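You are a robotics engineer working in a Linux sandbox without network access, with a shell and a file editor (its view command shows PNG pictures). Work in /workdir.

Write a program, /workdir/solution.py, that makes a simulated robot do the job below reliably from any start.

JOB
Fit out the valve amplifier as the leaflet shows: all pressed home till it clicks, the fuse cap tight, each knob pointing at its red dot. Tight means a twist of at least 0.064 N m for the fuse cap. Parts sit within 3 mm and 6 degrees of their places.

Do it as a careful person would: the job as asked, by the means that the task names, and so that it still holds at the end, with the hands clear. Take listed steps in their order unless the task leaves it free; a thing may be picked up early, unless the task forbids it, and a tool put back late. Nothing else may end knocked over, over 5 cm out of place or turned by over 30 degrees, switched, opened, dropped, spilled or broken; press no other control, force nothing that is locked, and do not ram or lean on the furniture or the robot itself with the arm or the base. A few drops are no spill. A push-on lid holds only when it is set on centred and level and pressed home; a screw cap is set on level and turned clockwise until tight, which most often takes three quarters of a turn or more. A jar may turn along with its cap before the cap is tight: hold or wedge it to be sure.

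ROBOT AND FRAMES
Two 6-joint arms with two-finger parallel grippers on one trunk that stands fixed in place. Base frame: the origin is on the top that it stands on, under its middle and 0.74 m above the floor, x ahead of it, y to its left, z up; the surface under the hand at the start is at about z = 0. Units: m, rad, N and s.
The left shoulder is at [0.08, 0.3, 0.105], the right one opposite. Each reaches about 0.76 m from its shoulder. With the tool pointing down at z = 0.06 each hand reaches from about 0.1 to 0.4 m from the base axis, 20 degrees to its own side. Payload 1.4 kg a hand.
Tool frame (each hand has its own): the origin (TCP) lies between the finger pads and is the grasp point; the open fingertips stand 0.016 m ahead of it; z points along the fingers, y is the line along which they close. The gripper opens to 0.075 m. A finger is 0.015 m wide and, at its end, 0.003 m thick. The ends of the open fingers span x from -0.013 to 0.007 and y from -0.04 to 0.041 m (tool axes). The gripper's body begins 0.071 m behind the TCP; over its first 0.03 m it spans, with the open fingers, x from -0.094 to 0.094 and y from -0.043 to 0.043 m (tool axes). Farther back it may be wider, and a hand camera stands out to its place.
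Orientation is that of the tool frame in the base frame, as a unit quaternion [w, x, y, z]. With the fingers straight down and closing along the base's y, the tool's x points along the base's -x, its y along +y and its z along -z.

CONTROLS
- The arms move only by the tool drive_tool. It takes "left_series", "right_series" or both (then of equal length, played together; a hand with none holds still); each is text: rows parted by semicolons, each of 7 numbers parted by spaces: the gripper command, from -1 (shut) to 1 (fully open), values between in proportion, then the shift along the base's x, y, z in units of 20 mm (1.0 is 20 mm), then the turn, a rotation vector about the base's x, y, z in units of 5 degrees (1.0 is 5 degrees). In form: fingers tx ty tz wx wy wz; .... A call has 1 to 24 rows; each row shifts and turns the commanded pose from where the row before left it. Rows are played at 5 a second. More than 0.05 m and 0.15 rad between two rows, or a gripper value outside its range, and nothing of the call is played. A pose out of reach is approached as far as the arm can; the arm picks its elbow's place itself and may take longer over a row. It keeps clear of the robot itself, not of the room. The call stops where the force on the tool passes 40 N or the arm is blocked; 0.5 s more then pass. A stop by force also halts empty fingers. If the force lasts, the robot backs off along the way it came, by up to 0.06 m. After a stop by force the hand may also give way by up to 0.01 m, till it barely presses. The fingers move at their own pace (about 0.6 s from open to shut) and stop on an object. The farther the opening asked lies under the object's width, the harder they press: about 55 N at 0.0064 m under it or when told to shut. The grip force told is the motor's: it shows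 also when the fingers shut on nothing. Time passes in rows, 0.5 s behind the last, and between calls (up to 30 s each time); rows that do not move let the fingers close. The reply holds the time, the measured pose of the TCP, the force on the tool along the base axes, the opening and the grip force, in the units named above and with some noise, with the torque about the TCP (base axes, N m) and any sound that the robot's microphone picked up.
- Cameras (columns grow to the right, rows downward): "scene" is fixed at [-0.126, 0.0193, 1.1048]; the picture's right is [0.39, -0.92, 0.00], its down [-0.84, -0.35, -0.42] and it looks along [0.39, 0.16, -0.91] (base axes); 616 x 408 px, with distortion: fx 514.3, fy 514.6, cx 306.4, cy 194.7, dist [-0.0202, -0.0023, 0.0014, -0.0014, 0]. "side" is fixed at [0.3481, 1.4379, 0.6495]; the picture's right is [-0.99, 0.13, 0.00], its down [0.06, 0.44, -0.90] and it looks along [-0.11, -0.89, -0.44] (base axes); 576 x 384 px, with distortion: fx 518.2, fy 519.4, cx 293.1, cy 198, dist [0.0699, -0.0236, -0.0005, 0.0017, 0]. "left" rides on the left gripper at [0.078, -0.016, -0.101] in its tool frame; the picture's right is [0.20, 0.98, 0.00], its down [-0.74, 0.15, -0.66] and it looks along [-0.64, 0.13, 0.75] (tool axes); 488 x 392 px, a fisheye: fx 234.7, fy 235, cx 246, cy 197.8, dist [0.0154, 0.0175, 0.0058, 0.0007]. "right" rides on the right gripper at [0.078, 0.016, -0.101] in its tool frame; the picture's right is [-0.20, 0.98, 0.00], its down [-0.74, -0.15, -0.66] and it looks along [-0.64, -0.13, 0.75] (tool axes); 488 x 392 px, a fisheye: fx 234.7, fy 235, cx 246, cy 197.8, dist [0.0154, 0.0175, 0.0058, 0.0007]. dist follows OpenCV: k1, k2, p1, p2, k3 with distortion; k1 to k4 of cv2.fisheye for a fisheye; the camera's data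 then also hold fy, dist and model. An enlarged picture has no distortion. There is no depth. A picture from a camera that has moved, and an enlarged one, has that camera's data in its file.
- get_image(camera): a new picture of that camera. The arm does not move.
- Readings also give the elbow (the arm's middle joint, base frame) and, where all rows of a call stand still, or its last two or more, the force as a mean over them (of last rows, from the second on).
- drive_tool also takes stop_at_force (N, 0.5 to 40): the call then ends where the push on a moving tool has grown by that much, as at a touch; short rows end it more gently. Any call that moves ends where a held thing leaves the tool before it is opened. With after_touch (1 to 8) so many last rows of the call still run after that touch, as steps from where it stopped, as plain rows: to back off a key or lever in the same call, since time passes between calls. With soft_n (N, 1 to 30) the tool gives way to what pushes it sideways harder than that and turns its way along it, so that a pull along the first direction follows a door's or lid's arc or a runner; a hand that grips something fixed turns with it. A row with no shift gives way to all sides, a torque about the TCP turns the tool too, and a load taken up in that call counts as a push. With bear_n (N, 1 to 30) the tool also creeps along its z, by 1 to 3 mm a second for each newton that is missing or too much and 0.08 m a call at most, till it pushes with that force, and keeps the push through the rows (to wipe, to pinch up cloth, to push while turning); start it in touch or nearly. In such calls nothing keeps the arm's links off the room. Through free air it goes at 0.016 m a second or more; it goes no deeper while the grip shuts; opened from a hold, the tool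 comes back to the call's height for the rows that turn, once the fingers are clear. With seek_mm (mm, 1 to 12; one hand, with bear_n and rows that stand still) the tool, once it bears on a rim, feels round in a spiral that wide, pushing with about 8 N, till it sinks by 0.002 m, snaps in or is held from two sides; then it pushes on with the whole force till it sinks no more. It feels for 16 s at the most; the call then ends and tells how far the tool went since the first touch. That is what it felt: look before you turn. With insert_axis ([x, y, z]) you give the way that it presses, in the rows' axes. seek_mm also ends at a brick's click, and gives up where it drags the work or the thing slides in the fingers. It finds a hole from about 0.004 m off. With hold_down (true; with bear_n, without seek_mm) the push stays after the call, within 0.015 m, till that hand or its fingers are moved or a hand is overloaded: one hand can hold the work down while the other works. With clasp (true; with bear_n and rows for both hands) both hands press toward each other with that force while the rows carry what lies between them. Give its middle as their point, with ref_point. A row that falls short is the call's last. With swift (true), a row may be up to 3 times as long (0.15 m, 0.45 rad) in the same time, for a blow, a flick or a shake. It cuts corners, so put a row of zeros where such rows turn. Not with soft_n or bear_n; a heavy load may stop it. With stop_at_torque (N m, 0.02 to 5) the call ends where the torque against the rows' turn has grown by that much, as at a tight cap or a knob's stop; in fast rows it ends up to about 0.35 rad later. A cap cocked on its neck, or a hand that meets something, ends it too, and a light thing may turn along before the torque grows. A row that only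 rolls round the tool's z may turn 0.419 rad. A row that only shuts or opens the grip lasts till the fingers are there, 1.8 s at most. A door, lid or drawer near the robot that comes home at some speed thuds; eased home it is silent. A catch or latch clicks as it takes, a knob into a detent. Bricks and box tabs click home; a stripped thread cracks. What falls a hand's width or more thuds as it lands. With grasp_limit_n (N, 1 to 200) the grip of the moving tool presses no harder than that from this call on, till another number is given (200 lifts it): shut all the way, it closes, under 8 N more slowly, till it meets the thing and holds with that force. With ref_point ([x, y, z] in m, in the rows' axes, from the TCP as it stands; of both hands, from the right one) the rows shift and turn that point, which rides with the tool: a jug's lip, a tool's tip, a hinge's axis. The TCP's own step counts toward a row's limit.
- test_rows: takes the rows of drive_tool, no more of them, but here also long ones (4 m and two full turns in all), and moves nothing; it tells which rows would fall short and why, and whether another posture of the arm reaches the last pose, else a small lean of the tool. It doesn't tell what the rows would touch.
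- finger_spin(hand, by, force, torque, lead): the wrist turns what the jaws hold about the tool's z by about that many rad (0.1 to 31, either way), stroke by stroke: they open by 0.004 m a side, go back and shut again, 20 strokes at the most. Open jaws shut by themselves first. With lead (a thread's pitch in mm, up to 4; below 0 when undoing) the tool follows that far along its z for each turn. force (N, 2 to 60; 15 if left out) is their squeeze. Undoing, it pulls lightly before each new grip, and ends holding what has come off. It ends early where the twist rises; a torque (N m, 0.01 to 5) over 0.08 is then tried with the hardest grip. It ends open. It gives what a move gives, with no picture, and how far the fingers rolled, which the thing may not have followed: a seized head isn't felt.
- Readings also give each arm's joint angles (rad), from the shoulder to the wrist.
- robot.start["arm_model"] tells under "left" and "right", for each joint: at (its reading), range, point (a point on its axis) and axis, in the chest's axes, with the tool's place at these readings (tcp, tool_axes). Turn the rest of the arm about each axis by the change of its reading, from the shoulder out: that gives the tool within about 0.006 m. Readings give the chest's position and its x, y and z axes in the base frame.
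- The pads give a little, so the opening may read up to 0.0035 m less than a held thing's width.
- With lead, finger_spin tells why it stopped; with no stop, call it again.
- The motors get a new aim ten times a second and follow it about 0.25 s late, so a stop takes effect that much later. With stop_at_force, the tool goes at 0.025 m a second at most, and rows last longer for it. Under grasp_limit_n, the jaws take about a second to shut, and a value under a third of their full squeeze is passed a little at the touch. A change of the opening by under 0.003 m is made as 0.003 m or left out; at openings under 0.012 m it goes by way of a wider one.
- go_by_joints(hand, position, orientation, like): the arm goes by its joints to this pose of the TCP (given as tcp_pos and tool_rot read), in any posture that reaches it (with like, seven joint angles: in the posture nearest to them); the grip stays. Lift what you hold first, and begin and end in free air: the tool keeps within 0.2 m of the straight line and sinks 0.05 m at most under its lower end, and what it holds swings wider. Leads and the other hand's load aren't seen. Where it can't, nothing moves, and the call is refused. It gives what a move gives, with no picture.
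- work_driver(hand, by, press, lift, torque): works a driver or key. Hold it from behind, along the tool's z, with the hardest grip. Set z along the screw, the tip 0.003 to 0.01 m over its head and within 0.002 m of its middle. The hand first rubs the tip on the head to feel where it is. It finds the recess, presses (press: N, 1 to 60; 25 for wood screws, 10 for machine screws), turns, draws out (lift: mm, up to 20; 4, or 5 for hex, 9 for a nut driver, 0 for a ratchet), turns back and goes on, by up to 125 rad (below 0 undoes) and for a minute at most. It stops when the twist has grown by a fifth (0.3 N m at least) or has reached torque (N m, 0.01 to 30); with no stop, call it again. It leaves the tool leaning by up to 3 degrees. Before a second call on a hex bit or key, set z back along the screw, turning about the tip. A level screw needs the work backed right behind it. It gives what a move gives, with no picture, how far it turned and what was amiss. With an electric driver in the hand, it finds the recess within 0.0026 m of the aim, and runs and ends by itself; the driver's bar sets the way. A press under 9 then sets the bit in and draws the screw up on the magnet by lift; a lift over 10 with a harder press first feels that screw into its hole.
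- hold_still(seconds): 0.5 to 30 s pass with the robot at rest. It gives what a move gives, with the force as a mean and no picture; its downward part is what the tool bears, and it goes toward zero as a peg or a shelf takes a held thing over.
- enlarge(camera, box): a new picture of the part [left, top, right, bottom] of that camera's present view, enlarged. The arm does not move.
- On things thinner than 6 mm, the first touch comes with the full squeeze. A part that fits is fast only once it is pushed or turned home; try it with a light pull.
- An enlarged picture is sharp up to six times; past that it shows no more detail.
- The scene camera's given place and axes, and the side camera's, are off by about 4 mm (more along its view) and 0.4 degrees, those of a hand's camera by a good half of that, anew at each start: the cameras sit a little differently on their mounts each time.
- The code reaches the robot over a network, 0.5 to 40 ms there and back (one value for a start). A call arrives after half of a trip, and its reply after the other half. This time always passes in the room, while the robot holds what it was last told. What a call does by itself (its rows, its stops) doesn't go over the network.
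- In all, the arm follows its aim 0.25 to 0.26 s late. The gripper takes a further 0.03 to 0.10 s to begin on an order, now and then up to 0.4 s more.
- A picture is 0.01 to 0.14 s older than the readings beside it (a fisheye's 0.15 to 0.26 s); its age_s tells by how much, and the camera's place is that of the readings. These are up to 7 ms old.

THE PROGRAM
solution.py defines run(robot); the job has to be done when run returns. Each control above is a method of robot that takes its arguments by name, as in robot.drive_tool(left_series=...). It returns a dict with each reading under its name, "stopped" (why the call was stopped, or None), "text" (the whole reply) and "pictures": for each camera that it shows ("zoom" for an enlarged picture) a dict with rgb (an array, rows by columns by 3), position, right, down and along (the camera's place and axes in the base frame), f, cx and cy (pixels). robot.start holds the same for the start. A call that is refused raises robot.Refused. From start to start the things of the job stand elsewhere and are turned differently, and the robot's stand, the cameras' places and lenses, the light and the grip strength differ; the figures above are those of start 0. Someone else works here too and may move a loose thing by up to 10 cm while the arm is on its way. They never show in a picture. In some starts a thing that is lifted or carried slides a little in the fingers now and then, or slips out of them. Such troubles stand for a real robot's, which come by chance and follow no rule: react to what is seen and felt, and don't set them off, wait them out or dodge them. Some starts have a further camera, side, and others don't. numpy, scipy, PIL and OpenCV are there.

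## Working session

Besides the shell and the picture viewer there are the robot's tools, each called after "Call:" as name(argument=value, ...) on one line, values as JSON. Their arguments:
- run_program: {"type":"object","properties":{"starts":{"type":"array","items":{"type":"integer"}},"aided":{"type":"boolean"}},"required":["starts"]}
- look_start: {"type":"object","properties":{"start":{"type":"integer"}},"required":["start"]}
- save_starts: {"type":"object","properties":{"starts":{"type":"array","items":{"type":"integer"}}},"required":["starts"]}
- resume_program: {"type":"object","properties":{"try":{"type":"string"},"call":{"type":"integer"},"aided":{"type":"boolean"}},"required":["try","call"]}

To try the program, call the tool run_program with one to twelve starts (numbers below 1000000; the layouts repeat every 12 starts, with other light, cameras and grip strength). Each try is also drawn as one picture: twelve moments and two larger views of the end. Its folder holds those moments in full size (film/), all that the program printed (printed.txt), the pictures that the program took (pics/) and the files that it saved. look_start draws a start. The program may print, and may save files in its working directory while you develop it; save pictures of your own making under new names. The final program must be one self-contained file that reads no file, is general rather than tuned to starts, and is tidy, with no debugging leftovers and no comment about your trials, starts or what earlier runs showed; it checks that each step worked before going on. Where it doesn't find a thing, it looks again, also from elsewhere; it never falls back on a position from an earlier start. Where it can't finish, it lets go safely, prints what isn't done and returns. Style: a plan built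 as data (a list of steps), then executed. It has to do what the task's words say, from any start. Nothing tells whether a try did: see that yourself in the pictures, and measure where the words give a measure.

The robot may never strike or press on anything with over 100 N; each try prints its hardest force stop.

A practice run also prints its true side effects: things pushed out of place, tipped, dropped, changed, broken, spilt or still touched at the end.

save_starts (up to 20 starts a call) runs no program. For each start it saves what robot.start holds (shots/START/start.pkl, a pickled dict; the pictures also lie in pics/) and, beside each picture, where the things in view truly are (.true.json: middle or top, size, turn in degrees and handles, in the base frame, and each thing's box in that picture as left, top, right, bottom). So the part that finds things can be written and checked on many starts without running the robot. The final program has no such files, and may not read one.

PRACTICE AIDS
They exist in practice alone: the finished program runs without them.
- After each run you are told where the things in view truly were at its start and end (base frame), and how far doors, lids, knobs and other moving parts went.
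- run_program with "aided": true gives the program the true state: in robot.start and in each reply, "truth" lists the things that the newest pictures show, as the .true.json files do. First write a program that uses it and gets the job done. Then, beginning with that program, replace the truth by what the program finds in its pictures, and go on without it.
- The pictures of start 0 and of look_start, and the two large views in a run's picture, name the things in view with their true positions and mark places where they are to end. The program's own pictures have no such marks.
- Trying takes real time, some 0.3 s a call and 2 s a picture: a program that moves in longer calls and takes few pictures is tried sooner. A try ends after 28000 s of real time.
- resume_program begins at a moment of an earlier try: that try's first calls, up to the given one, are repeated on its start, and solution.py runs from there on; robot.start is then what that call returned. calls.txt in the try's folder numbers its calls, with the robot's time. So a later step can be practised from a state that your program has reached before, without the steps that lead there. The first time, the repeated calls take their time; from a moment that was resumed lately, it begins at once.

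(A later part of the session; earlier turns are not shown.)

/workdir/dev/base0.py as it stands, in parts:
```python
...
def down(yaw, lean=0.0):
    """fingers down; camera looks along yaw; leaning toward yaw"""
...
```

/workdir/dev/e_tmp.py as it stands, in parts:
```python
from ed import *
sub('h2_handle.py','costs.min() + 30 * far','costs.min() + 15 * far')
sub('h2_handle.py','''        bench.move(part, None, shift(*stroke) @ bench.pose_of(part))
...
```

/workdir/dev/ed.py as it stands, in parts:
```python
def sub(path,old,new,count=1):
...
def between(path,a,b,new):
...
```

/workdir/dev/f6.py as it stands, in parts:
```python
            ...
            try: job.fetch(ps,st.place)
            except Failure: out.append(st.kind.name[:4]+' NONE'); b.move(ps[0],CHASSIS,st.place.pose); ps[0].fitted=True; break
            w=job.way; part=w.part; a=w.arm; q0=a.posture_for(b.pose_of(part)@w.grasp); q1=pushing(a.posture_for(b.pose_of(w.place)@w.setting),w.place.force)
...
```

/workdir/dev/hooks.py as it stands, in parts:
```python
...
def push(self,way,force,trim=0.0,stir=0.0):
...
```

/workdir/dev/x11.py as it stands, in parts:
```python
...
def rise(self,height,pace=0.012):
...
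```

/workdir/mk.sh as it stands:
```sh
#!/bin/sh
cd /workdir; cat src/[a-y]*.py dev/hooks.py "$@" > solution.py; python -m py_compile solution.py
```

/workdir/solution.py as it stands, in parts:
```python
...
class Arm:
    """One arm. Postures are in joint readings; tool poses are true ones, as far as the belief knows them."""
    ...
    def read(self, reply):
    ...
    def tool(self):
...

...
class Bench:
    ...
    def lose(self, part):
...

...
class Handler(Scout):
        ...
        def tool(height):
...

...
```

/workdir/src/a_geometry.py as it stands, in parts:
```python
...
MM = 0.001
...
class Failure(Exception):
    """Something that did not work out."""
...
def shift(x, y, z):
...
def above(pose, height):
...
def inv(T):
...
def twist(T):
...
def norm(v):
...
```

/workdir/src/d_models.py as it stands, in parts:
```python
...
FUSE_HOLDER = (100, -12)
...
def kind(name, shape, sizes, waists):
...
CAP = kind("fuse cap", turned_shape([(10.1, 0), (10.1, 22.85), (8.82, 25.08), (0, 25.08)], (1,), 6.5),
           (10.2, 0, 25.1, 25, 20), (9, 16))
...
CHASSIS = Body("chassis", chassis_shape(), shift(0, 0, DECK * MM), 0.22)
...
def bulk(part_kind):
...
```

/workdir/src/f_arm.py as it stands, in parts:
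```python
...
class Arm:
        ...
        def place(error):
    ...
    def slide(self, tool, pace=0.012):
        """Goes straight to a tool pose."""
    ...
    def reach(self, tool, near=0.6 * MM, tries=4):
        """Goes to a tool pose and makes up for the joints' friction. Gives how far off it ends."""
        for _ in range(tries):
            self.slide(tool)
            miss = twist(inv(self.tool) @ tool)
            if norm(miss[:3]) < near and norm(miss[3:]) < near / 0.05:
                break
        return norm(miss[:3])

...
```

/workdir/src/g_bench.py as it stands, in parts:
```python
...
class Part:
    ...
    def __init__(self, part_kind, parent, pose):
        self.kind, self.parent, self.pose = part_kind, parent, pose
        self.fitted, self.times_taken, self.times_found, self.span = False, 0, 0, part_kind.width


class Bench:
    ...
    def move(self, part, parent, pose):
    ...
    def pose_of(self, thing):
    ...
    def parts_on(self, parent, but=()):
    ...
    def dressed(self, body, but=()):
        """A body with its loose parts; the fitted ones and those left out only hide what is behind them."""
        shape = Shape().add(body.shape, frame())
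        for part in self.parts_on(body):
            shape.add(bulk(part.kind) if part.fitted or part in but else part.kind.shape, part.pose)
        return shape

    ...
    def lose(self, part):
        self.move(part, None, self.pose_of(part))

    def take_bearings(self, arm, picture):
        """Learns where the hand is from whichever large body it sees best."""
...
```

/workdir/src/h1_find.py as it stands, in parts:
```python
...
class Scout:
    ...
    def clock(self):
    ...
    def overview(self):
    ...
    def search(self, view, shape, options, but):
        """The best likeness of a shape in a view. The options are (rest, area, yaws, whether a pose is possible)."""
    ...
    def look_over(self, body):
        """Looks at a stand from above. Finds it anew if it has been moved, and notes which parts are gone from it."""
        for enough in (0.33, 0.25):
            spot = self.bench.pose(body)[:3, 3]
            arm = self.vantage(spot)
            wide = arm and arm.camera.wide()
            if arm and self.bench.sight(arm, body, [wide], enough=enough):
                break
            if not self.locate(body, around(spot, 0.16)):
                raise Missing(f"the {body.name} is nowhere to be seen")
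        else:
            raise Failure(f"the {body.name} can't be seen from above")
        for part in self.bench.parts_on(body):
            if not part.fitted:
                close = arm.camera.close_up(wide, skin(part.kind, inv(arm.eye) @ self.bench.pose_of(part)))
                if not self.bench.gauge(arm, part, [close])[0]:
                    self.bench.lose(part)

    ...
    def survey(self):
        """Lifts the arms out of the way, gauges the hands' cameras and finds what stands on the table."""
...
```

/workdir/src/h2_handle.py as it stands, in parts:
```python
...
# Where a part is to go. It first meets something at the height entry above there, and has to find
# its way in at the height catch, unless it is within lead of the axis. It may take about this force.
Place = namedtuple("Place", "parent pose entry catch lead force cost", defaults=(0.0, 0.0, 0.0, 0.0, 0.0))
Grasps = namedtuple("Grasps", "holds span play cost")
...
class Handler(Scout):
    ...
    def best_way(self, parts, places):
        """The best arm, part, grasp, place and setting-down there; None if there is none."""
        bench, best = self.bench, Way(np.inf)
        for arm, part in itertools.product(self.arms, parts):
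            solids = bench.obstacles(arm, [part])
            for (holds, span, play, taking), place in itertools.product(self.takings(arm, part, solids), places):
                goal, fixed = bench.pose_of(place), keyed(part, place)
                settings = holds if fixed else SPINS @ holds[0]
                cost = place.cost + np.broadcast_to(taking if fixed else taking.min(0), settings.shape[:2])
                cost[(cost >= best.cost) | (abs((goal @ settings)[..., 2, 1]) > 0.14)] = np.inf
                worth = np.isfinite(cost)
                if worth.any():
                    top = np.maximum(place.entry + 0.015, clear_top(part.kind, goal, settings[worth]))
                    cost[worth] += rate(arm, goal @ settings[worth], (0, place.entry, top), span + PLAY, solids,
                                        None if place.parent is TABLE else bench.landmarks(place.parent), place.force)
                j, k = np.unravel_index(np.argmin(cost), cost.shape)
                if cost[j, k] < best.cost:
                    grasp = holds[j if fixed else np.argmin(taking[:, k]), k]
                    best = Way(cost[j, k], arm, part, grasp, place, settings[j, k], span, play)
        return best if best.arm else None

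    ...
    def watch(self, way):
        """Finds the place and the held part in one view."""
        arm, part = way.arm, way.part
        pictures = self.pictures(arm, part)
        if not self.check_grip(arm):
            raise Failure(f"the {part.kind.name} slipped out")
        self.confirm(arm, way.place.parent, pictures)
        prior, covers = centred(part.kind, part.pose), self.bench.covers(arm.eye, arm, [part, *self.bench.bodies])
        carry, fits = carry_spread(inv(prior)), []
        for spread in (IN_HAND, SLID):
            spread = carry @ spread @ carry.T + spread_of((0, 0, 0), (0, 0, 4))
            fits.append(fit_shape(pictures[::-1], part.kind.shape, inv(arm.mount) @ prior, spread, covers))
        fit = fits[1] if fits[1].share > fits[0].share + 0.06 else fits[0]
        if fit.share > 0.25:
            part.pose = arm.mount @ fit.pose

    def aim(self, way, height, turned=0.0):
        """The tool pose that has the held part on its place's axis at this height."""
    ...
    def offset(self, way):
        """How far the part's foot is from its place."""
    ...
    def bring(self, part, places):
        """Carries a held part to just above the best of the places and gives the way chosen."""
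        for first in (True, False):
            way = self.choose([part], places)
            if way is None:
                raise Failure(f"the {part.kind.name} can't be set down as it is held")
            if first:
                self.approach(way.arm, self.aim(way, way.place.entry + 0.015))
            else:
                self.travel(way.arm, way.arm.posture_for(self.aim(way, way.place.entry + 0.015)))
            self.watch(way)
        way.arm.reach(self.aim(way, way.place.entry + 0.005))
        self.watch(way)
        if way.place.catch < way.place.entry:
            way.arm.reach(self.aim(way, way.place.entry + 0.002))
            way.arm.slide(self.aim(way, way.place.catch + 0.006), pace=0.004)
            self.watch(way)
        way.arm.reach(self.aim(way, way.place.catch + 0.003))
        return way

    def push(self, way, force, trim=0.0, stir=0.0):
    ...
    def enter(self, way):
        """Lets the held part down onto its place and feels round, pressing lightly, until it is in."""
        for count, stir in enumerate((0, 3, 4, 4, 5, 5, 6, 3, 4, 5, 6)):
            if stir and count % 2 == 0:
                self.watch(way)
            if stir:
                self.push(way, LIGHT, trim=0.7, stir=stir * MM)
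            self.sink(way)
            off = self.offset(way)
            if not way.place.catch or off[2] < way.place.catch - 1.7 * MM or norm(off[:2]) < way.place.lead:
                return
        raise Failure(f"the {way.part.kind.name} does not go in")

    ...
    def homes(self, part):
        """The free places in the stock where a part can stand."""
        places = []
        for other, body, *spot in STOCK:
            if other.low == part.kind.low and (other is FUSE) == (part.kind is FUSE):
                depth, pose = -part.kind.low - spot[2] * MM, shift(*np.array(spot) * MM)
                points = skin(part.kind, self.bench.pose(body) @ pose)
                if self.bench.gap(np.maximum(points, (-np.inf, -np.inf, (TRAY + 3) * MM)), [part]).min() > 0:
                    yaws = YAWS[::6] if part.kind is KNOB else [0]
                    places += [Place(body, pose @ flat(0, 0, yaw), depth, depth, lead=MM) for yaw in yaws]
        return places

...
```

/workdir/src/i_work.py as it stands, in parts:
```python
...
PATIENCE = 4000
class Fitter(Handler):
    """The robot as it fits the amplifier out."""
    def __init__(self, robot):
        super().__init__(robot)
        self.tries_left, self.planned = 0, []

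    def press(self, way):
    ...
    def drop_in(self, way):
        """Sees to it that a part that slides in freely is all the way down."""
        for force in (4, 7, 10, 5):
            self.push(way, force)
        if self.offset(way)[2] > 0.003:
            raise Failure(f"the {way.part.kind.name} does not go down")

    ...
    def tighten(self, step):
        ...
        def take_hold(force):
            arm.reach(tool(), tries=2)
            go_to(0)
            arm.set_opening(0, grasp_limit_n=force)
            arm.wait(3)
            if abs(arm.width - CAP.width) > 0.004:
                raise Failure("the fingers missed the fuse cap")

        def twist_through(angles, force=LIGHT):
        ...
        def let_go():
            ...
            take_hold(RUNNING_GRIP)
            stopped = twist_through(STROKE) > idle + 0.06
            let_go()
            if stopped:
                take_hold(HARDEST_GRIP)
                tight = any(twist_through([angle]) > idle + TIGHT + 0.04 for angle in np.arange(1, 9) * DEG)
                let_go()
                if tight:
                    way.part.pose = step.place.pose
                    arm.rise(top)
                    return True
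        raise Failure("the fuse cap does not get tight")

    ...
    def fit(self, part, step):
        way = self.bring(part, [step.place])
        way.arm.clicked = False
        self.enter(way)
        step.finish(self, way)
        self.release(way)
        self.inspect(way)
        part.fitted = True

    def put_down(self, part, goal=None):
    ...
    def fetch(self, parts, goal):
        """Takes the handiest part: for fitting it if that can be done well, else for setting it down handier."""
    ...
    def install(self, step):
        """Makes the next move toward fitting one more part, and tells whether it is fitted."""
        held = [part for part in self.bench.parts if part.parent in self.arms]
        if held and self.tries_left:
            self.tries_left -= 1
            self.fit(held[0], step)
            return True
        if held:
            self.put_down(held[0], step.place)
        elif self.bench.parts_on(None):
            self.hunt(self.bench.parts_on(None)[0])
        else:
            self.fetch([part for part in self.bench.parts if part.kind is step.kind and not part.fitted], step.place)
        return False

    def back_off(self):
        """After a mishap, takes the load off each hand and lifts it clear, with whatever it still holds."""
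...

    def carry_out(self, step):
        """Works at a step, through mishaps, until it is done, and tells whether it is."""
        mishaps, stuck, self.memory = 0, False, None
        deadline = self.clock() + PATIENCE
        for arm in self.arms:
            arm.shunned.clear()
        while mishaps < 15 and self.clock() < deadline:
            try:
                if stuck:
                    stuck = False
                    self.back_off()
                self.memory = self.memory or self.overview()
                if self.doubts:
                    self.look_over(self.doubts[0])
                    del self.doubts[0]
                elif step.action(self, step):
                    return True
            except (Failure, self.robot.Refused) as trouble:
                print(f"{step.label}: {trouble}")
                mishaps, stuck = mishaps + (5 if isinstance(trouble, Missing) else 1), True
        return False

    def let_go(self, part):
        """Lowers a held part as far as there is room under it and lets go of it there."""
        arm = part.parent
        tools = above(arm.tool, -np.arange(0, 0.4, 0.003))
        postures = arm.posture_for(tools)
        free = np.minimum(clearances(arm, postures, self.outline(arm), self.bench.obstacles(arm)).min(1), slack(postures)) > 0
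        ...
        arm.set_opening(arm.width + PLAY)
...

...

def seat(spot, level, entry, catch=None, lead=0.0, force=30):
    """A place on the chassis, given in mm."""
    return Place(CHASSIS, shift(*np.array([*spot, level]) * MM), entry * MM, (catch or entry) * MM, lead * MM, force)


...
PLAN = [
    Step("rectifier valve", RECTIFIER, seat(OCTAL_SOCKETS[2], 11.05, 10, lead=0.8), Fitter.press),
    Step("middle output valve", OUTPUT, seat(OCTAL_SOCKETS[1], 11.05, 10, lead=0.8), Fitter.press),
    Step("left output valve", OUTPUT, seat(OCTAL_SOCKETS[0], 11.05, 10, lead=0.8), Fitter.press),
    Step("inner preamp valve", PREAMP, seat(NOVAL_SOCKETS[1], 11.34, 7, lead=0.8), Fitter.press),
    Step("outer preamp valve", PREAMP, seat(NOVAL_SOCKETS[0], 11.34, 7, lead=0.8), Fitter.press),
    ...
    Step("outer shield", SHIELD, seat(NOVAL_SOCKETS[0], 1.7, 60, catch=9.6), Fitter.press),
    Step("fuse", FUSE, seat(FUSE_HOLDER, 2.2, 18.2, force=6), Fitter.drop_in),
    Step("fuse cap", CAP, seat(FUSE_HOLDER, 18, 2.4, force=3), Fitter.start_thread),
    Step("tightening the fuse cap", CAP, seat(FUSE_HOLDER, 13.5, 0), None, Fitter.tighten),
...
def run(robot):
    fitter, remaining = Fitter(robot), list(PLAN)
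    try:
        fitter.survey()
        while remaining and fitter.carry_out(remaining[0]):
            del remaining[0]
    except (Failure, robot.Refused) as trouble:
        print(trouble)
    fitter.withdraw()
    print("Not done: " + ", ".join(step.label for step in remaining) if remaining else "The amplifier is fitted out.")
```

```bash
cd /workdir; grep -n -B34 "does not go down" runs/029_start110/printed.txt | cut -c1-210; sed -n 1,246p src/c_vision.py
```

```text
483-    choose() -> [right fuse cost 4.2 lean 0 play 14 on chassis]
484-       fit#186 sight parts board @686 share 0.58 n 969 step [-0.3  0.1 -0.1] [0.1 0.1 0. ]
485-       fit#187 sight fuse 7 @686 share 0.49 n 118 step [0.1 0.1 0. ] [ 0. -0. -0.]
486-   see_loose(right, fuse) -> [ 240.1 -213.7   24. ] tilt 0 TRUE off [ 0.9 -1.3  0. ] tilt 0 tips [ 239.2 -213.3   56.1]
487-       fit#188 sight parts board @690 share 0.58 n 960 step [0.5 0.4 0. ] [-0.   0.  -0.2]
488-       fit#189 sight fuse 7 @690 share 0.50 n 116 step [ 0.1 -0.   0. ] [ 0. -0. -0.]
489-   see_loose(right, fuse) -> [ 240.1 -213.7   24. ] tilt 0 TRUE off [ 0.9 -1.3  0. ] tilt 0 tips [ 239.1 -213.2   43.8]
490-       fit#190 sight parts board @697 share 0.59 n 945 step [-0.4 -0.1  0.3] [0.1 0.  0.1]
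491-       fit#191 sight fuse 7 @697 share 0.48 n 114 step [-0.  0. -0.] [ 0. -0. -0.]
492-   see_loose(right, fuse) -> [ 240.1 -213.7   24. ] tilt 0 TRUE off [ 0.9 -1.3  0. ] tilt 0 tips [ 240.1 -213.6   29.7]
493- fit(fuse, fuse) @705 t 811 cpu 96
494-    choose() -> [right fuse cost 2.8 lean 0 play 14 on chassis]
495-       fit#192 sight chassis @710 share 0.63 n 1056 step [-2.3  0.  -0.1] [-0.2  0.5 -0.1]
496-       fit#193 watch fuse @710 share 0.51 n 96 step [0.  0.5 0.2] [ 0.8  0.2 -0. ]
497-       fit#194 watch fuse @710 share 0.50 n 94 step [ 0.3 -0.1  1.4] [ 1.1  0.5 -0. ]
498-   watch([right fuse cost 2.8 lean 0 play 14 on chassis]) -> [14.1 23.8 96.2] tilt [ 5.6 -1.1] yaw 135.1 inhand [0.  0.5 0.2] [ 0.8  0.2 -0. ] w 5.0
499-    choose() -> [right fuse cost 2.9 lean 1 play 14 on chassis]
500-       fit#195 sight chassis @714 share 0.61 n 916 step [0.1 0.4 0. ] [-0.1  0.2 -0.1]
501-       fit#196 watch fuse @714 share 0.53 n 94 step [0.3 0.1 0.1] [ 0.2 -0.1 -0. ]
502-       fit#197 watch fuse @714 share 0.53 n 106 step [0.2 0.1 0.6] [ 6.   3.3 -0. ]
503-   watch([right fuse cost 2.9 lean 1 play 14 on chassis]) -> [-0.5  2.6 37.2] tilt [ 0.5 -0. ] yaw 135.2 inhand [ 0.  -0.   0.1] [ 0.1  0.  -0. ] w 5.0 TRUE [-1.9  0.2] z 37 tilt 1 yaw 135
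504-       fit#198 sight chassis @720 share 0.60 n 874 step [0.4 1.2 0.3] [ 0.   0.1 -0.1]
505-       fit#199 watch fuse @720 share 0.55 n 124 step [ 1.2 -2.4 -1.8] [-0.5 -0.2  0. ]
506-       fit#200 watch fuse @720 share 0.55 n 124 step [ 1.  -2.  -2.7] [-0.5 -0.3  0. ]
507-   watch([right fuse cost 2.9 lean 1 play 14 on chassis]) -> [ 1.5 -1.5 21.2] tilt [-0.6 -0.5] yaw 135.0 inhand [ 0.9 -2.6 -1.7] [-0.5  0.1 -0. ] w 5.0 TRUE [ 0.2 -0.5] z 23 tilt 1 yaw 135
508-     push 2 @723 [-2.2 -1.3 18.4] tilt [-0.2  0.7] yaw 134.9 F [-0.7, -0.66, -0.22]
509-     push 2 @724 [-1.7 -0.9 17. ] tilt [-0.3  0.7] yaw 134.9 F [-0.22, -0.15, -0.06]
510-     push 2 @725 [-1.3 -0.  16.2] tilt [-0.3  0.7] yaw 134.8 F [-0.2, -0.37, 1.05]
511-     push 2 @726 [-1.1 -0.1 16.1] tilt [-0.3  0.7] yaw 134.8 F [-0.47, -0.17, 1.83]
512-     push 2.5 @727 [-1.1 -0.1 16.1] tilt [-0.2  0.7] yaw 134.8 F [-1.12, 0.19, 1.7]
513-     push 4 @728 [-1.3 -0.2 15.7] tilt [-0.2  1. ] yaw 134.9 F [-0.82, -0.01, 2.94]
514-     push 7 @729 [-1.7  0.1 15. ] tilt [-0.3  0.8] yaw 135.1 F [-0.42, -0.03, 5.49]
515-     push 10 @730 [-1.7  0.  14.4] tilt [-0.2  1. ] yaw 135.1 F [-0.69, 0.65, 10.15]
516-     push 5 @731 [-1.1  0.  15. ] tilt [-0.2  0.8] yaw 135.1 F [-1.21, -0.69, 4.27]
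517:fuse: the fuse does not go down
# ---------------------------------------------------------------- pictures and edge fitting

class Picture:
    """A picture with its lens. Points are given in the camera's own frame."""

    def __init__(self, data):
        self.data, self.rgb, self.maps, self.faintest = data, data["rgb"], {}, 0.07
        self.height, self.width = self.rgb.shape[:2]
        self.fisheye = data.get("model") == "fisheye"
        axes = Rotation.from_matrix(np.c_[data["right"], data["down"], data["along"]]).as_matrix()
        self.pose = frame(axes, data["position"])
        red, green, blue = cv2.split(np.log(cv2.GaussianBlur(self.rgb.astype(np.float32), (0, 0), 0.6) + 25))
        chroma = [cv2.GaussianBlur(c, (0, 0), 0.7) for c in (2.0 * (red - green), 1.2 * (green - blue))]
        self.tones = cv2.merge([0.3 * red + 0.5 * green + 0.2 * blue] + chroma)

    def project(self, points):
        x, y, z = np.moveaxis(np.asarray(points), -1, 0)
        lens = self.data
        if self.fisheye:
            r = np.hypot(x, y) + 1e-12
            angle = np.arctan2(r, z)
            scale = angle * np.polyval([*lens["dist"][::-1], 1], angle ** 2) / r
            x, y = x * scale, y * scale
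        else:
            x, y = x / np.maximum(z, 1e-4), y / np.maximum(z, 1e-4)
            if "dist" in lens:
                k1, k2, p1, p2, k3 = lens["dist"]
                r = np.minimum(x * x + y * y, 1.5)
                gain = np.polyval([k3, k2, k1, 1], r)
                x, y = (x * gain + 2 * p1 * x * y + p2 * (r + 2 * x * x),
                        y * gain + 2 * p2 * x * y + p1 * (r + 2 * y * y))
        return np.stack([lens["cx"] + lens["f"] * x, lens["cy"] + lens.get("fy", lens["f"]) * y], -1) + PIXEL_ORIGIN

    def ray(self, pixel):
        ray = np.array([0.0, 0.0, 1.0])
        for _ in range(5):
            ray[:2] += (pixel - self.project(ray)) / self.data["f"]
        return unit(ray)

    def inside(self, pixels, border=3):
        u, v = np.moveaxis(pixels, -1, 0)
        good = (u > border) & (u < self.width - 1 - border) & (v > border) & (v < self.height - 1 - border)
        if self.fisheye:
            good &= np.hypot(u - self.data["cx"], v - self.data["cy"]) < 0.515 * self.width - border
        return good

    def sample(self, pixels, image=None):
        pixels = pixels.astype(np.float32)
        return cv2.remap(self.tones if image is None else image, pixels[..., 0], pixels[..., 1],
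                         cv2.INTER_LINEAR, borderMode=cv2.BORDER_REPLICATE)

    def contrast(self, pixels, normals, offsets):
        """How much the picture changes across each edge, at each offset along its normal."""
        tangents = normals[:, ::-1] * (1, -1)
        at = pixels[:, None] + normals[:, None] * offsets[:, None]
        across = sum(self.sample(at + (0.75 * normals + k * tangents)[:, None])
                     - self.sample(at + (k * tangents - 0.75 * normals)[:, None]) for k in (-1.3, 0, 1.3))
        return norm(across) / 3 * self.inside(at)


class Camera:
    def __init__(self, robot, name):
        self.robot, self.name = robot, name

    def wide(self):
        return Picture(self.robot.get_image(camera=self.name)["pictures"][self.name])

    def close_up(self, wide, points, widest=200):
        """An enlarged picture of the part of the view that holds these points (camera's frame)."""
        pixels = wide.project(points)
        low, high = pixels.min(0), pixels.max(0)
        half = np.clip((high - low).max() / 2 + 8, 40, widest / 2)
        middle = np.clip((low + high) / 2, half + 1, np.array([wide.width, wide.height]) - half - 1)
        box = [int(v) for v in (*middle - half, *middle + half)]
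        return Picture(self.robot.enlarge(camera=self.name, box=box)["pictures"]["zoom"])


PIXEL_ORIGIN = -0.5
Edges = namedtuple("Edges", "picture index points pixels normals slope share")
Fit = namedtuple("Fit", "pose spread share count")


def visible_edges(picture, shape, pose, covers=()):
    """The shape's edges in a picture, with how far each moves (px) as the shape moves in its own frame."""
    eye = inv(pose)[:3, 3]
    points, tangents, facing = shape.edges(eye)
    placed = apply(pose, points)
    shown = np.flatnonzero(facing)
    shown = shown[~shape.hides(points[shown], eye)]
    index = shown[picture.inside(picture.project(placed[shown])) & (placed[shown, 2] > 0.01)]
    for cover, cover_pose, margin in covers:
        back = inv(cover_pose)
        index = index[~cover.hides(apply(back, placed[index]), back[:3, 3], margin)]
    points, placed = points[index], placed[index]
    pixels = picture.project(placed)
    moves = np.stack([picture.project(placed + 1e-5 * axis) - pixels for axis in pose[:3, :3].T], 1) / 1e-5
    normals = unit(np.einsum("nk,nkj->nj", tangents[index], moves))[:, ::-1] * (1, -1)
    slope = np.einsum("nkj,nj->nk", moves, normals)
    return Edges(picture, index, points, pixels, normals, np.c_[slope, np.cross(points, slope)],
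                 len(index) / max(len(shown), 1))


def edge_peaks(edges, reach, keep=4):
    """The strongest few changes along each edge's normal: their offsets and their clearness (0 to 1)."""
    offsets = np.arange(-reach - 1, reach + 1.01, 0.5)
    g = edges.picture.contrast(edges.pixels, edges.normals, offsets)
    left, mid, right = g[:, :-2], g[:, 1:-1], g[:, 2:]
    strength = np.where((mid > left) & (mid >= right) & (left > 0) & (right > 0), mid, 0)
    where = offsets[1:-1] + 0.25 * (right - left) / np.maximum(2 * mid - left - right, 1e-9)
    best = np.argsort(-strength, 1)[:, :keep]
    strength = np.take_along_axis(strength, best, 1)
    return np.take_along_axis(where, best, 1), strength ** 2 / (strength ** 2 + edges.picture.faintest ** 2)


def settle(pictures, shape, pose, prior, spread, covers, widths):
    """Pulls a pose onto the nearest edges, narrowing the search through the widths (px of a plain picture)."""
    trust = np.linalg.inv(spread)
    share, count, known = 0.0, 0, trust
    for width in widths:
        parts = []
        for picture in pictures:
            edges = visible_edges(picture, shape, pose, covers)
            if len(edges.index):
                zoom = 1.0 if "dist" in picture.data else np.sqrt(max(picture.data["f"] / 235, 1))
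                where, clear = edge_peaks(edges, np.ceil(2.5 * width * zoom + 1))
                parts.append((edges.slope / zoom, where / zoom, clear))
        if not parts:
            break
        slope, where, clear = (np.concatenate(column) for column in zip(*parts))
        off, step = twist(inv(prior) @ pose), np.zeros(6)
        for _ in range(4):
            miss = where - (slope @ step)[:, None]
            likely = clear * np.exp(-0.5 * (miss / width) ** 2)
            weight = likely / (likely.sum(1, keepdims=True) + 0.25) / (2.0 * width) ** 2
            known = trust + slope.T @ (slope * weight.sum(1)[:, None])
            step = np.linalg.solve(known, slope.T @ (weight * where).sum(1) - trust @ off)
        pose = pose @ nudge(step)
        share, count = likely.max(1).mean(), len(slope)
    return Fit(pose, np.linalg.inv(known), share, count)


def match(maps, edges, pose, steps, most=350):
    """How well the edges of a shape at pose meet the picture's, after each small step of the shape."""
    way = np.round(np.arctan2(edges.normals[:, 1], edges.normals[:, 0]) / np.pi * 8).astype(int) % 8
    pick = np.sort(np.unique((edges.pixels / 1.5).astype(int) @ (8, 1 << 16) + way, return_index=True)[1])
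    pick = pick[np.linspace(0, len(pick) - 1, min(len(pick), most)).astype(int)]
    points, pixels, picture = edges.points[pick], edges.pixels[pick], edges.picture
    moved = points + 1e-4 * np.concatenate([np.eye(3)[:, None] + 0 * points, np.cross(np.eye(3)[:, None], points)])
    moves = ((picture.project(apply(pose, moved)) - pixels) / 1e-4).astype(np.float32)
    steps, pixels = steps.astype(np.float32), pixels.astype(np.float32)
    u = pixels[:, 0] + steps @ moves[..., 0]
    v = (pixels[:, 1] + steps @ moves[..., 1]).clip(0, picture.height - 1) + np.float32(way[pick] * picture.height)
    return cv2.remap(maps, u, v, cv2.INTER_NEAREST).mean(1)


def rough_poses(picture, shape, prior, spread, covers):
    """Searches the poses that the spread allows and gives the few whose edges match best."""
    edges = visible_edges(picture, shape, prior, covers)
    if len(edges.index) < 12:
        return [prior]
    root = np.linalg.cholesky(spread)
    _, size, ways = np.linalg.svd(edges.slope @ root / np.sqrt(len(edges.index)), full_matrices=False)
    grain = 1.3
    while np.prod(2 * np.floor(2.6 * size / grain) + 1) > 24000:
        grain *= 1.1
    if size[0] < 0.8:
        return [prior]
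    grid = np.array(list(itertools.product(*[np.arange(-n, n + 1) * grain / max(s, 1e-9)
                                             for s, n in zip(size, np.floor(2.6 * size / grain))])))
    grid = grid[norm(grid) < 3.2]
    steps = grid @ ways @ root.T
    score = match(direction_maps(picture, grain), edges, prior, steps) * (1 - 0.015 * (grid ** 2).sum(1))
    found = []
    for _ in range(4):
        best = np.argmax(score)
        found.append(prior @ nudge(steps[best]))
        score[norm((grid - grid[best]) * size) < 2.2 * grain] = -1
    return found


def direction_maps(picture, grain):
    """For eight directions, where the picture has an edge across that direction and not along it."""
    if grain in picture.maps:
        return picture.maps[grain]
    gx, gy = (cv2.Sobel(picture.tones, cv2.CV_32F, i, 1 - i, scale=0.19) for i in (1, 0))
    xx, xy, yy = (gx * gx).sum(2), (gx * gy).sum(2), (gy * gy).sum(2)
    valid = picture.inside(np.dstack(np.meshgrid(np.arange(picture.width), np.arange(picture.height))))
    maps = []
    for a in np.arange(8) * np.pi / 8:
        aligned = ((xx - yy) * np.cos(2 * a) + 2 * xy * np.sin(2 * a)) / (xx + yy + picture.faintest ** 2)
        m = (valid * np.maximum(aligned, 0) ** 2).astype(np.float32)
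        maps.append(cv2.GaussianBlur(m, (0, 0), 0.6 * grain) - 0.7 * cv2.GaussianBlur(m, (0, 0), 3 * grain + 2))
    return picture.maps.setdefault(grain, np.concatenate(maps))


def fit_shape(pictures, shape, prior, spread, covers=(), start=None):
    """The pose of a shape in the camera's frame. The spread is the prior's, in the shape's own frame."""
    starts = rough_poses(pictures[0], shape, prior, spread, covers) if start is None else [start]
    tries = [settle(pictures[:1], shape, start, prior, spread, covers, (2.5, 1.6, 1.0, 0.8)) for start in starts]
    most = max(t.count for t in tries) + 1
    best = max(tries, key=lambda t: t.share * np.sqrt(t.count / most))
    return settle(pictures, shape, best.pose, prior, spread, covers, (1.0, 0.7, 0.5, 0.5))



def scan(picture, eye, shape, rest, area, yaws, grain):
    """Tries a resting shape all over an area (two corners) of the table. Gives rows of (score, x, y, yaw)."""
    maps, back, own = direction_maps(picture, grain), inv(eye), carry_spread(inv(rest))
    radius = norm(apply(rest, shape.creases[:, 0])[:, :2]).max()
    tile, found = 0.14 * norm(eye[:3, 3] - (*np.clip(eye[:2, 3], *area), rest[2, 3])), []
    for x, y in itertools.product(*[np.arange(low, high, tile) + tile / 2 for low, high in zip(*area)]):
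        middle = apply(back, (x, y, rest[2, 3]))
        if middle[2] < 0.05 or not picture.inside(picture.project(middle), -radius * picture.data["f"] / middle[2] / 2):
            continue
        pace = grain * norm(middle) / picture.data["f"]
        across = np.linspace(-tile / 2, tile / 2, int(tile / pace) + 2)
        count = int(2 * np.pi / len(yaws) * radius / pace) + 1 if len(yaws) > 1 else 1
        turns = ((np.arange(count) + 0.5) / count - 0.5) * 2 * np.pi / len(yaws)
        grid = np.stack(np.meshgrid(across, across, turns), -1).reshape(-1, 3)
        for yaw in yaws:
            pose = back @ flat(x, y, yaw) @ rest
            edges = visible_edges(picture, shape, pose)
            if len(edges.index) > 20:
                steps = np.c_[grid[:, :2] @ turn(2, yaw)[:2, :2], np.zeros((len(grid), 3)), grid[:, 2]] @ own.T
                score = match(maps, edges, pose, steps, 140) * np.sqrt(edges.share)
                found.append((score.max(), *(grid[np.argmax(score)] + (x, y, yaw))))
    return found


def likeness(picture, shape, pose, covers=()):
    """How clearly a picture shows the shape at this pose: near 0 for bare or cluttered ground."""
    edges = visible_edges(picture, shape, pose, covers)
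    if len(edges.index) < 12:
        return 0.0
    grain = 1.0 if "dist" in picture.data else np.sqrt(max(picture.data["f"] / 235, 1))
    return match(direction_maps(picture, grain), edges, pose, np.zeros((1, 6)), 600)[0] * np.sqrt(edges.share)


def pointer_turn(picture, pose):
    """By how much a knob's dark pointer line is turned from where its pose has it."""
    angles = np.arange(-180, 180) * DEG
    lines = np.array([[(x, y, 17.8) for y in np.linspace(3, 9, 13)] for x in (-2.3, -0.5, 0.5, 2.3)]) * MM
    points = apply(pose, np.einsum("aij,lpj->alpi", turn(2, angles), lines))
    tone = picture.sample(picture.project(points).reshape(len(angles), -1, 2))[..., 0].reshape(len(angles), 4, -1)
    return angles[np.argmax(np.minimum(tone[:, 0] - tone[:, 1], tone[:, 3] - tone[:, 2]).mean(1))]
```

```bash
cd /workdir; cp -r src /tmp/src_bak5; cat dev/ed.py; cat > dev/e40.py <<'E'
from ed import *
sub('g_bench','''        self.fitted, self.times_taken, self.times_found, self.span = False, 0, 0, part_kind.width''',
'''        self.steps_done, self.times_taken, self.times_found, self.span = [], 0, 0, part_kind.width''')
sub('g_bench','bulk(part.kind) if part.fitted or part in but','bulk(part.kind) if part.steps_done or part in but')
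sub('g_bench','''        self.move(part, None, self.pose_of(part))
''','''        self.move(part, None, self.pose_of(part))
        part.steps_done.clear()
''')
sub('h1_find','            if not part.fitted:\n','            if not part.steps_done or part.kind is CAP:\n')
sub('f_arm','''        for _ in range(tries):
            self.slide(tool)
            miss = twist(inv(self.tool) @ tool)
            if norm(miss[:3]) < near and norm(miss[3:]) < near / 0.05:
                break
        return norm(miss[:3])''','''        for count in range(1, 2 * tries + 1):
            self.slide(tool)
            miss, twisted = norm(twist(inv(self.tool) @ tool).reshape(2, 3))
            if miss < near and twisted < near / 0.05 or count >= tries and not 2 * MM < miss < 7 * MM:
                break
        return miss''')
sub('h2_handle','''# its way in at the height catch, unless it is within lead of the axis. It may take about this force.
Place = namedtuple("Place", "parent pose entry catch lead force cost", defaults=(0.0, 0.0, 0.0, 0.0, 0.0))''',
'''# its way in at the height catch, unless it is within lead of the axis. It may take about this force,
# and it slides the last bit of the way (spare) by itself.
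Place = namedtuple("Place", "parent pose entry catch lead force spare cost", defaults=(0.0,) * 6)''')
sub('h2_handle','goal @ settings[worth], (0, place.entry, top)','goal @ settings[worth], (place.spare, place.entry, top)')
sub('h2_handle','fits[0].share + 0.06','fits[0].share + 0.12')
sub('h2_handle','depth, depth, lead=MM)','depth, depth, lead=MM, spare=depth / 4)')
sub('h2_handle','''        way.arm.reach(self.aim(way, way.place.entry + 0.005))
        self.watch(way)
        if way.place.catch < way.place.entry:
            way.arm.reach(self.aim(way, way.place.entry + 0.002))
            way.arm.slide(self.aim(way, way.place.catch + 0.006), pace=0.004)
            self.watch(way)
        way.arm.reach(self.aim(way, way.place.catch + 0.003))
        return way''','''        way.arm.reach(self.aim(way, way.place.entry + 0.005))
        self.watch(way)
        if way.place.catch < way.place.entry:
            way.arm.reach(self.aim(way, way.place.entry + 0.002))
            way.arm.slide(self.aim(way, way.place.catch + 0.006), pace=0.004)
            self.watch(way)
        if self.offset(way)[2] > way.place.catch + 0.016 or way.arm.reach(self.aim(way, way.place.catch + 0.003)) > 0.005:
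            raise Failure(f"the {part.kind.name} catches on something")
        return way''')
sub('h2_handle','''            if not way.place.catch or off[2] < way.place.catch - 1.7 * MM or norm(off[:2]) < way.place.lead:
                return
''','''            sunk = off[2] < way.place.catch - 1.7 * MM
            if not way.place.catch or norm(off[:2]) < (0.005 if sunk else way.place.lead):
                return
            if sunk:
                break
''')
sub('i_work','''        self.tries_left, self.planned = 0, []
''','''        self.tries_left, self.planned, self.mishaps, self.stuck = 0, [], Counter(), False
''')
sub('i_work','''        """Sees to it that a part that slides in freely is all the way down."""
        for force in (4, 7, 10, 5):
            self.push(way, force)
        if self.offset(way)[2] > 0.003:''','''        """Eases a part that slides in freely as far down as the fingers let it go."""
        for force, stir in ((4, 0), (4, 3), (4, 3), (7, 0), (10, 0), (5, 0)):
            self.push(way, force, stir=stir * MM * (self.offset(way)[2] > 0.003))
        if self.offset(way)[2] > way.place.spare + 0.003:''')
sub('i_work','''            if abs(arm.width - CAP.width) > 0.004:
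''','''            if abs(arm.width - CAP.width) > 0.004:
                self.doubts.append(CHASSIS)
''')
sub('i_work','''                    way.part.pose = step.place.pose
                    arm.rise(top)
                    return True
''','''                    way.part.pose = step.place.pose
                    way.part.steps_done.append(step.label)
                    return arm.rise(top)
''')
sub('i_work','        part.fitted = True\n','        part.steps_done.append(step.label)\n')
sub('i_work','''        """Makes the next move toward fitting one more part, and tells whether it is fitted."""''','''        """Makes the next move toward fitting one more part."""''')
sub('i_work','''            self.fit(held[0], step)
            return True
        if held:''','''            self.fit(held[0], step)
        elif held:''')
sub('i_work','''            self.fetch([part for part in self.bench.parts if part.kind is step.kind and not part.fitted], step.place)
        return False
''','''            self.fetch([part for part in self.bench.parts if part.kind is step.kind and not part.steps_done], step.place)
''')
between('i_work','    def carry_out(self, step):','    def let_go(self, part):','''    def is_next(self, step):
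        return self.remaining()[:1] == [step]

    def remaining(self):
        """The steps of the plan that aren't done or have come undone."""
        return [step for step in PLAN if not any(step.label in part.steps_done for part in self.bench.parts)]

    def carry_out(self, step):
        """Works at a step, through mishaps, for as long as it is the next one. Tells whether the work can go on."""
        deadline, self.memory = self.clock() + PATIENCE, self.memory if self.bench.parts_on(None) else None
        for arm in self.arms:
            arm.shunned.clear()
        while self.is_next(step):
            if self.mishaps[step.label] >= 15 or self.clock() > deadline:
                return False
            try:
                if self.stuck:
                    self.stuck = False
                    self.back_off()
                self.memory = self.memory or self.overview()
                if self.doubts:
                    self.look_over(self.doubts[0])
                    del self.doubts[0]
                else:
                    step.action(self, step)
            except (Failure, self.robot.Refused) as trouble:
                print(f"{step.label}: {trouble}")
                self.mishaps[step.label] += 5 if isinstance(trouble, Missing) else 1
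                self.stuck = True
        return True

''')
sub('i_work','''def seat(spot, level, entry, catch=None, lead=0.0, force=30):
    """A place on the chassis, given in mm."""
    return Place(CHASSIS, shift(*np.array([*spot, level]) * MM), entry * MM, (catch or entry) * MM, lead * MM, force)''',
'''def seat(spot, level, entry, catch=None, lead=0.0, force=30, spare=0.0):
    """A place on the chassis, given in mm."""
    pose = shift(*np.array([*spot, level]) * MM)
    return Place(CHASSIS, pose, entry * MM, (catch or entry) * MM, lead * MM, force, spare * MM)''')
sub('i_work','2.2, 18.2, force=6)','2.2, 18.2, force=6, spare=7)')
sub('i_work','seat(FUSE_HOLDER, 18, 2.4, force=3)','seat(FUSE_HOLDER, 18, 16.5, catch=2.4, force=3)')
sub('i_work','''    fitter, remaining = Fitter(robot), list(PLAN)
    try:
        fitter.survey()
        while remaining and fitter.carry_out(remaining[0]):
            del remaining[0]
''','''    fitter = Fitter(robot)
    try:
        fitter.survey()
        while fitter.remaining() and fitter.carry_out(fitter.remaining()[0]):
            pass
''')
sub('i_work','''    print("Not done: " + ", ".join(step.label for step in remaining) if remaining else "The amplifier is fitted out.")''',
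'''    undone = ", ".join(step.label for step in fitter.remaining())
    print(f"Not done: {undone}" if undone else "The amplifier is fitted out.")''')
E
cd dev && python e40.py; cd ..; sed -n 1,30p src/a_geometry.py; grep -n "fitted" src/*.py dev/hooks.py dev/drop.py dev/x11.py; cat dev/drop.py dev/x11.py
```

```text
def sub(path,old,new,count=1):
    path='/workdir/src/'+path
    s=open(path).read(); assert s.count(old)>=1,(path,old); open(path,'w').write(s.replace(old,new,count))
def between(path,a,b,new):
    path='/workdir/src/'+path
    s=open(path).read(); i=s.index(a); j=s.index(b,i+1) if b else len(s); open(path,'w').write(s[:i]+new+s[j:])
import itertools
import re
from collections import namedtuple

import cv2
import numpy as np
from scipy.spatial import ConvexHull
from scipy.spatial.transform import Rotation

MM = 0.001
DEG = np.pi / 180
UP = np.array([0.0, 0.0, 1.0])
YAWS = np.arange(24) * 15 * DEG


class Failure(Exception):
    """Something that did not work out."""


class Missing(Failure):
    """Something that was looked for all over in vain."""


# ---------------------------------------------------------------- geometry

def turn(axis, angle):
    """Rotation matrix (or a stack of them) about a coordinate axis."""
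    c, s = np.cos(angle), np.sin(angle)
    i, j = (axis + 1) % 3, (axis + 2) % 3
    R = np.zeros(np.shape(angle) + (3, 3))
src/g_bench.py:8:        self.fitted, self.times_taken, self.times_found, self.span = False, 0, 0, part_kind.width
src/g_bench.py:46:        """A body with its loose parts; the fitted ones and those left out only hide what is behind them."""
src/g_bench.py:49:            shape.add(bulk(part.kind) if part.fitted or part in but else part.kind.shape, part.pose)
src/h1_find.py:203:            if not part.fitted:
src/i_work.py:140:        part.fitted = True
src/i_work.py:172:        """Makes the next move toward fitting one more part, and tells whether it is fitted."""
src/i_work.py:183:            self.fetch([part for part in self.bench.parts if part.kind is step.kind and not part.fitted], step.place)
src/i_work.py:277:    print("Not done: " + ", ".join(step.label for step in remaining) if remaining else "The amplifier is fitted out.")
dev/drop.py:24:        bodies=[(x.name,x.rest) for x in b.bodies],parts=[(nm(p.parent),p.pose,p.fitted) for p in b.parts])
# ======== drop harness
RNG=np.random.default_rng(0); ARMED={'on':False}
_drive=Arm.drive
def drive(self,steps,**o):
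    if ARMED['on'] and self.opening==0 and len(steps)>=ARMED['min'] and np.any(steps):
        ARMED['on']=False
        k=int(RNG.integers(0,len(steps))); w=self.width; steps=list(steps)+[np.zeros(6)]*4
        head=self.series(steps[max(0,k-20):k])[self.side+'_series']
        if k>20: _drive(self,steps[:k-20])
        self.opening=w+0.008
        tail=self.series(steps[k:k+3])[self.side+'_series']
        self.read(self.robot.drive_tool(**{self.side+'_series':';'.join(x for x in (head,tail) if x)}))
        print('DROP at',(self.tool[:3,3]/MM).round(0),'row',k,'of',len(steps)-4)
        self.opening=0; self.wait(4); self.aimed=None
        raise Failure('the held thing left the tool (harness)')
    return _drive(self,steps,**o)
Arm.drive=drive
def small(p): return {**{k:v for k,v in p.data.items() if k!='rgb'},'jpg':cv2.imencode('.png',p.rgb)[1]}
def snapshot(job):
    b=job.bench
    nm=lambda p: None if p is None else p.side if isinstance(p,Arm) else p.name
    return dict(belief=(job.belief.mean.copy(),job.belief.spread.copy(),dict(job.belief.index)),
        arms=[dict(q=a.q.copy(),mount=a.mount,width=a.width,opening=a.opening) for a in job.arms],
        bodies=[(x.name,x.rest) for x in b.bodies],parts=[(nm(p.parent),p.pose,p.fitted) for p in b.parts])
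# drops once per chosen step, early or in mid carry
SHARE=0.6
_take=Fitter.take; _co=Fitter.carry_out; WANT={'on':False}
def carry_out(self,step):
    global RNG
    if step is PLAN[0]: RNG=np.random.default_rng(int(self.robot.start['pictures']['scene']['rgb'].sum()))
    WANT['on']=step.finish is not None and RNG.random()<(1 if step.kind.low<0 else SHARE); ARMED['on']=False
    return _co(self,step)
Fitter.carry_out=carry_out
_rise=Arm.rise
def rise(self,height,pace=0.012):
    if WANT['on'] and self.opening==0 and pace>0.01:
        WANT['on']=False
        if RNG.random()<0.35: ARMED.update(on=True,min=1)
        else:
            _rise(self,height,pace); ARMED.update(on=True,min=6); return
    return _rise(self,height,pace)
Arm.rise=riseTraceback (most recent call last):
  File "/workdir/dev/e40.py", line 2, in <module>
    sub('g_bench','''        self.fitted, self.times_taken, self.times_found, self.span = False, 0, 0, part_kind.width''',
    ~~~^^^^^^^^^^^^^^^^^^^^^^^^^^^^^^^^^^^^^^^^^^^^^^^^^^^^^^^^^^^^^^^^^^^^^^^^^^^^^^^^^^^^^^^^^^^^^^^^^^^^^^^^^^^^^^^^^^^
    '''        self.steps_done, self.times_taken, self.times_found, self.span = [], 0, 0, part_kind.width''')
    ^^^^^^^^^^^^^^^^^^^^^^^^^^^^^^^^^^^^^^^^^^^^^^^^^^^^^^^^^^^^^^^^^^^^^^^^^^^^^^^^^^^^^^^^^^^^^^^^^^^^^^^^^
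  File "/workdir/dev/ed.py", line 3, in sub
    s=open(path).read(); assert s.count(old)>=1,(path,old); open(path,'w').write(s.replace(old,new,count))
      ~~~~^^^^^^
FileNotFoundError: [Errno 2] No such file or directory: '/workdir/src/g_bench'
```

```bash
cd /workdir/dev; sed -i "s#path='/workdir/src/'+path#path='/workdir/src/'+path.removesuffix('.py')+'.py'#" ed.py
python - <<'E'
s=open('e40.py').read()
s=s.replace("""'            if not part.steps_done or part.kind is CAP:\\n')""","""'            if not part.steps_done:\\n')""")
a=s.index("sub('i_work','''            if abs(arm.width - CAP.width)"); b=s.index("sub('i_work','''                    way.part.pose = step.place.pose")
s=s[:a]+'''sub('i_work',"""            arm.reach(above(tool(), height), tries=3)
""","""            if arm.reach(above(tool(), height), tries=3) > 0.004:
                raise Failure("the hand does not get to the fuse cap")
""")
sub('i_work',"""            if abs(arm.width - CAP.width) > 0.004:
""","""            if arm.width < CAP.width - 0.006:
                self.bench.lose(way.part)
            if abs(arm.width - CAP.width) > 0.004:
""")
'''+s[b:]
open('e40.py','w').write(s)
E
python e40.py; cd ..; sed -i 's/^from collections import namedtuple/from collections import Counter, namedtuple/' src/a_geometry.py; sed -i 's/p.fitted/p.steps_done/' dev/drop.py
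cat >> dev/hooks.py <<'E'
_reach=Arm.reach; _slide=Arm.slide; MISSES=[]
def slide(self,tool,pace=0.012):
    _slide(self,tool,pace); MISSES.append((self.tool[:3,3]-tool[:3,3])/MM)
def reach(self,tool,*a,**k):
    MISSES.clear(); r=_reach(self,tool,*a,**k)
    if r>2*MM or len(MISSES)>4: print('      reach',self.side,f'@{SPY.n}',*[m.round(1) for m in MISSES])
    return r
Arm.slide=slide; Arm.reach=reach
E
./mk.sh; grep -n "def norm" -A3 src/a_geometry.py; python -m pyflakes solution.py 2>/dev/null | head
```

```text
101:def norm(v):
102-    return np.linalg.norm(v, axis=-1)
103-
104-
```

```bash
cd /workdir; python - <<'E'
import re,glob
out=[]
for f in sorted(glob.glob('runs/029*/printed.txt')):
    L=[l for l in open(f).read().split('\n') if 'fit#' not in l]
    for a,b in zip(L,L[1:]):
        if a.startswith('   watch') and 'shield' in a and 'chassis' in a and b.startswith('     push'):
            out.append(re.search(r'-> \[(.*?)\]',a)[1].split())
print(sorted(float(o[2]) for o in out)); print([ (o[0],o[1]) for o in out])
E
```

```text
[9.3, 9.3, 9.3, 9.4, 9.4, 9.4, 9.7, 9.7, 9.8, 9.8, 9.8, 9.9, 9.9, 10.0, 10.0, 10.1, 10.1, 10.1, 10.1, 10.1, 10.2, 10.4, 11.9, 13.8, 14.0, 14.6, 14.8, 15.2, 15.3, 15.4, 15.6, 15.8, 15.8, 16.3, 16.4, 16.6, 16.8, 17.0, 17.0, 17.1, 17.2, 17.2, 17.4, 17.6, 18.3, 19.0]
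[('0.8', '1.'), ('0.1', '-0.8'), ('1.', '0.8'), ('-0.3', '-1.4'), ('-0.3', '-0.2'), ('-0.9', '-0.8'), ('0.5', '0.7'), ('0.2', '-0.1'), ('-1.5', '0.1'), ('-0.4', '-0.9'), ('-0.', '0.2'), ('-0.7', '-0.7'), ('0.4', '-0.3'), ('-1.3', '-0.4'), ('-0.1', '-0.6'), ('-0.4', '-0.4'), ('-0.', '0.7'), ('-0.5', '0.8'), ('-0.5', '0.1'), ('-0.', '0.3'), ('0.1', '-0.2'), ('1.7', '0.6'), ('-0.7', '-0.1'), ('1.1', '0.4'), ('0.', '1.2'), ('1.1', '-0.3'), ('0.2', '0.1'), ('-0.', '-0.'), ('-0.', '0.5'), ('1.1', '-0.3'), ('-0.3', '0.4'), ('-1.2', '-0.6'), ('0.2', '0.8'), ('-0.7', '-0.4'), ('-0.2', '-0.5'), ('0.', '-1.'), ('-0.1', '-1.9'), ('1.2', '0.6'), ('0.1', '0.5'), ('1.4', '0.6'), ('-1.2', '-0.9'), ('0.1', '-1.5'), ('-0.4', '-0.6'), ('0.5', '1.1'), ('0.9', '-0.3'), ('-1.4', '-0.8')]
```

```bash
cd /workdir; sed -i 's/way.place.catch + 0.016 or/way.place.catch + 0.012 or/' src/h2_handle.py; ./mk.sh; cd dev; timeout 500 python f6.py 3 2>&1 | tail -20
```

```text
Traceback (most recent call last):
  File "/workdir/dev/f6.py", line 14, in <module>
    ps=[p for p in b.parts if p.kind is st.kind and not p.fitted]
                                                        ^^^^^^^^
AttributeError: 'Part' object has no attribute 'fitted'
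```

```bash
cd /workdir/dev; grep -n fitted *.py | grep -v "^e[0-9]" | grep -v fallback | cut -c1-160; sed -i 's/not p.fitted/not p.steps_done/; s/\.fitted=True/.steps_done=["x"]/' f6.py; timeout 500 python f6.py 3 2>&1 | tail -20
```

```text
dl.py:10:    for p,(n,pose,f) in zip(b.parts,snap['parts']): p.parent,p.pose,p.fitted=named[n],pose,f
f6.py:14:            ps=[p for p in b.parts if p.kind is st.kind and not p.fitted]
f6.py:16:            except Failure: out.append(st.kind.name[:4]+' NONE'); b.move(ps[0],CHASSIS,st.place.pose); ps[0].fitted=True; break
f6.py:21:            if w.place is st.place: part.fitted=True; break
f7.py:13:    p=[p for p in b.parts if p.kind is st.kind and not p.fitted][0]; b.move(p,CHASSIS,st.place.pose); p.fitted=True
p1.py:36:sub('g_bench.py','self.kind, self.parent, self.pose, self.fitted = part_kind, parent, pose, False','self.kind, self.parent, self.pose = part_kind, pare
p1.py:188:        part.fitted = True
p1.py:218:        """Makes the next move toward fitting one more part, and tells whether it is fitted."""
p1.py:229:            self.fetch([part for part in self.bench.parts if part.kind is step.kind and not part.fitted], step.place)
pl.py:12:        if p is not part and p.parent not in STANDS and p.parent is not None and p.fitted: b.move(p,None,p.pose)
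pl.py:14:    st=[s for s in PLAN if s.kind is part.kind and s.finish and not any(p.fitted and p.parent is CHASSIS and p.kind is s.kind and norm(p.pose[:3,3]-s.p
x10.py:17:            cand=[p for p in b.parts if p.kind is step.kind and not p.fitted and p.parent in STANDS]
x10.py:48:            part.fitted=True
3 prea l2.2 L10|VIA l6.2 L20|prea l2.5 L20|valv r2.8 L20|valv r2.3 L20|fuse r4.7 L30|fuse r4.8 L30|screw l1.3 L0|pilo l7.5 L30|knob r5.2 L0|knob r4.5 L30|VIA r12.4 L30 g18|knob l4.4 L20 18
```

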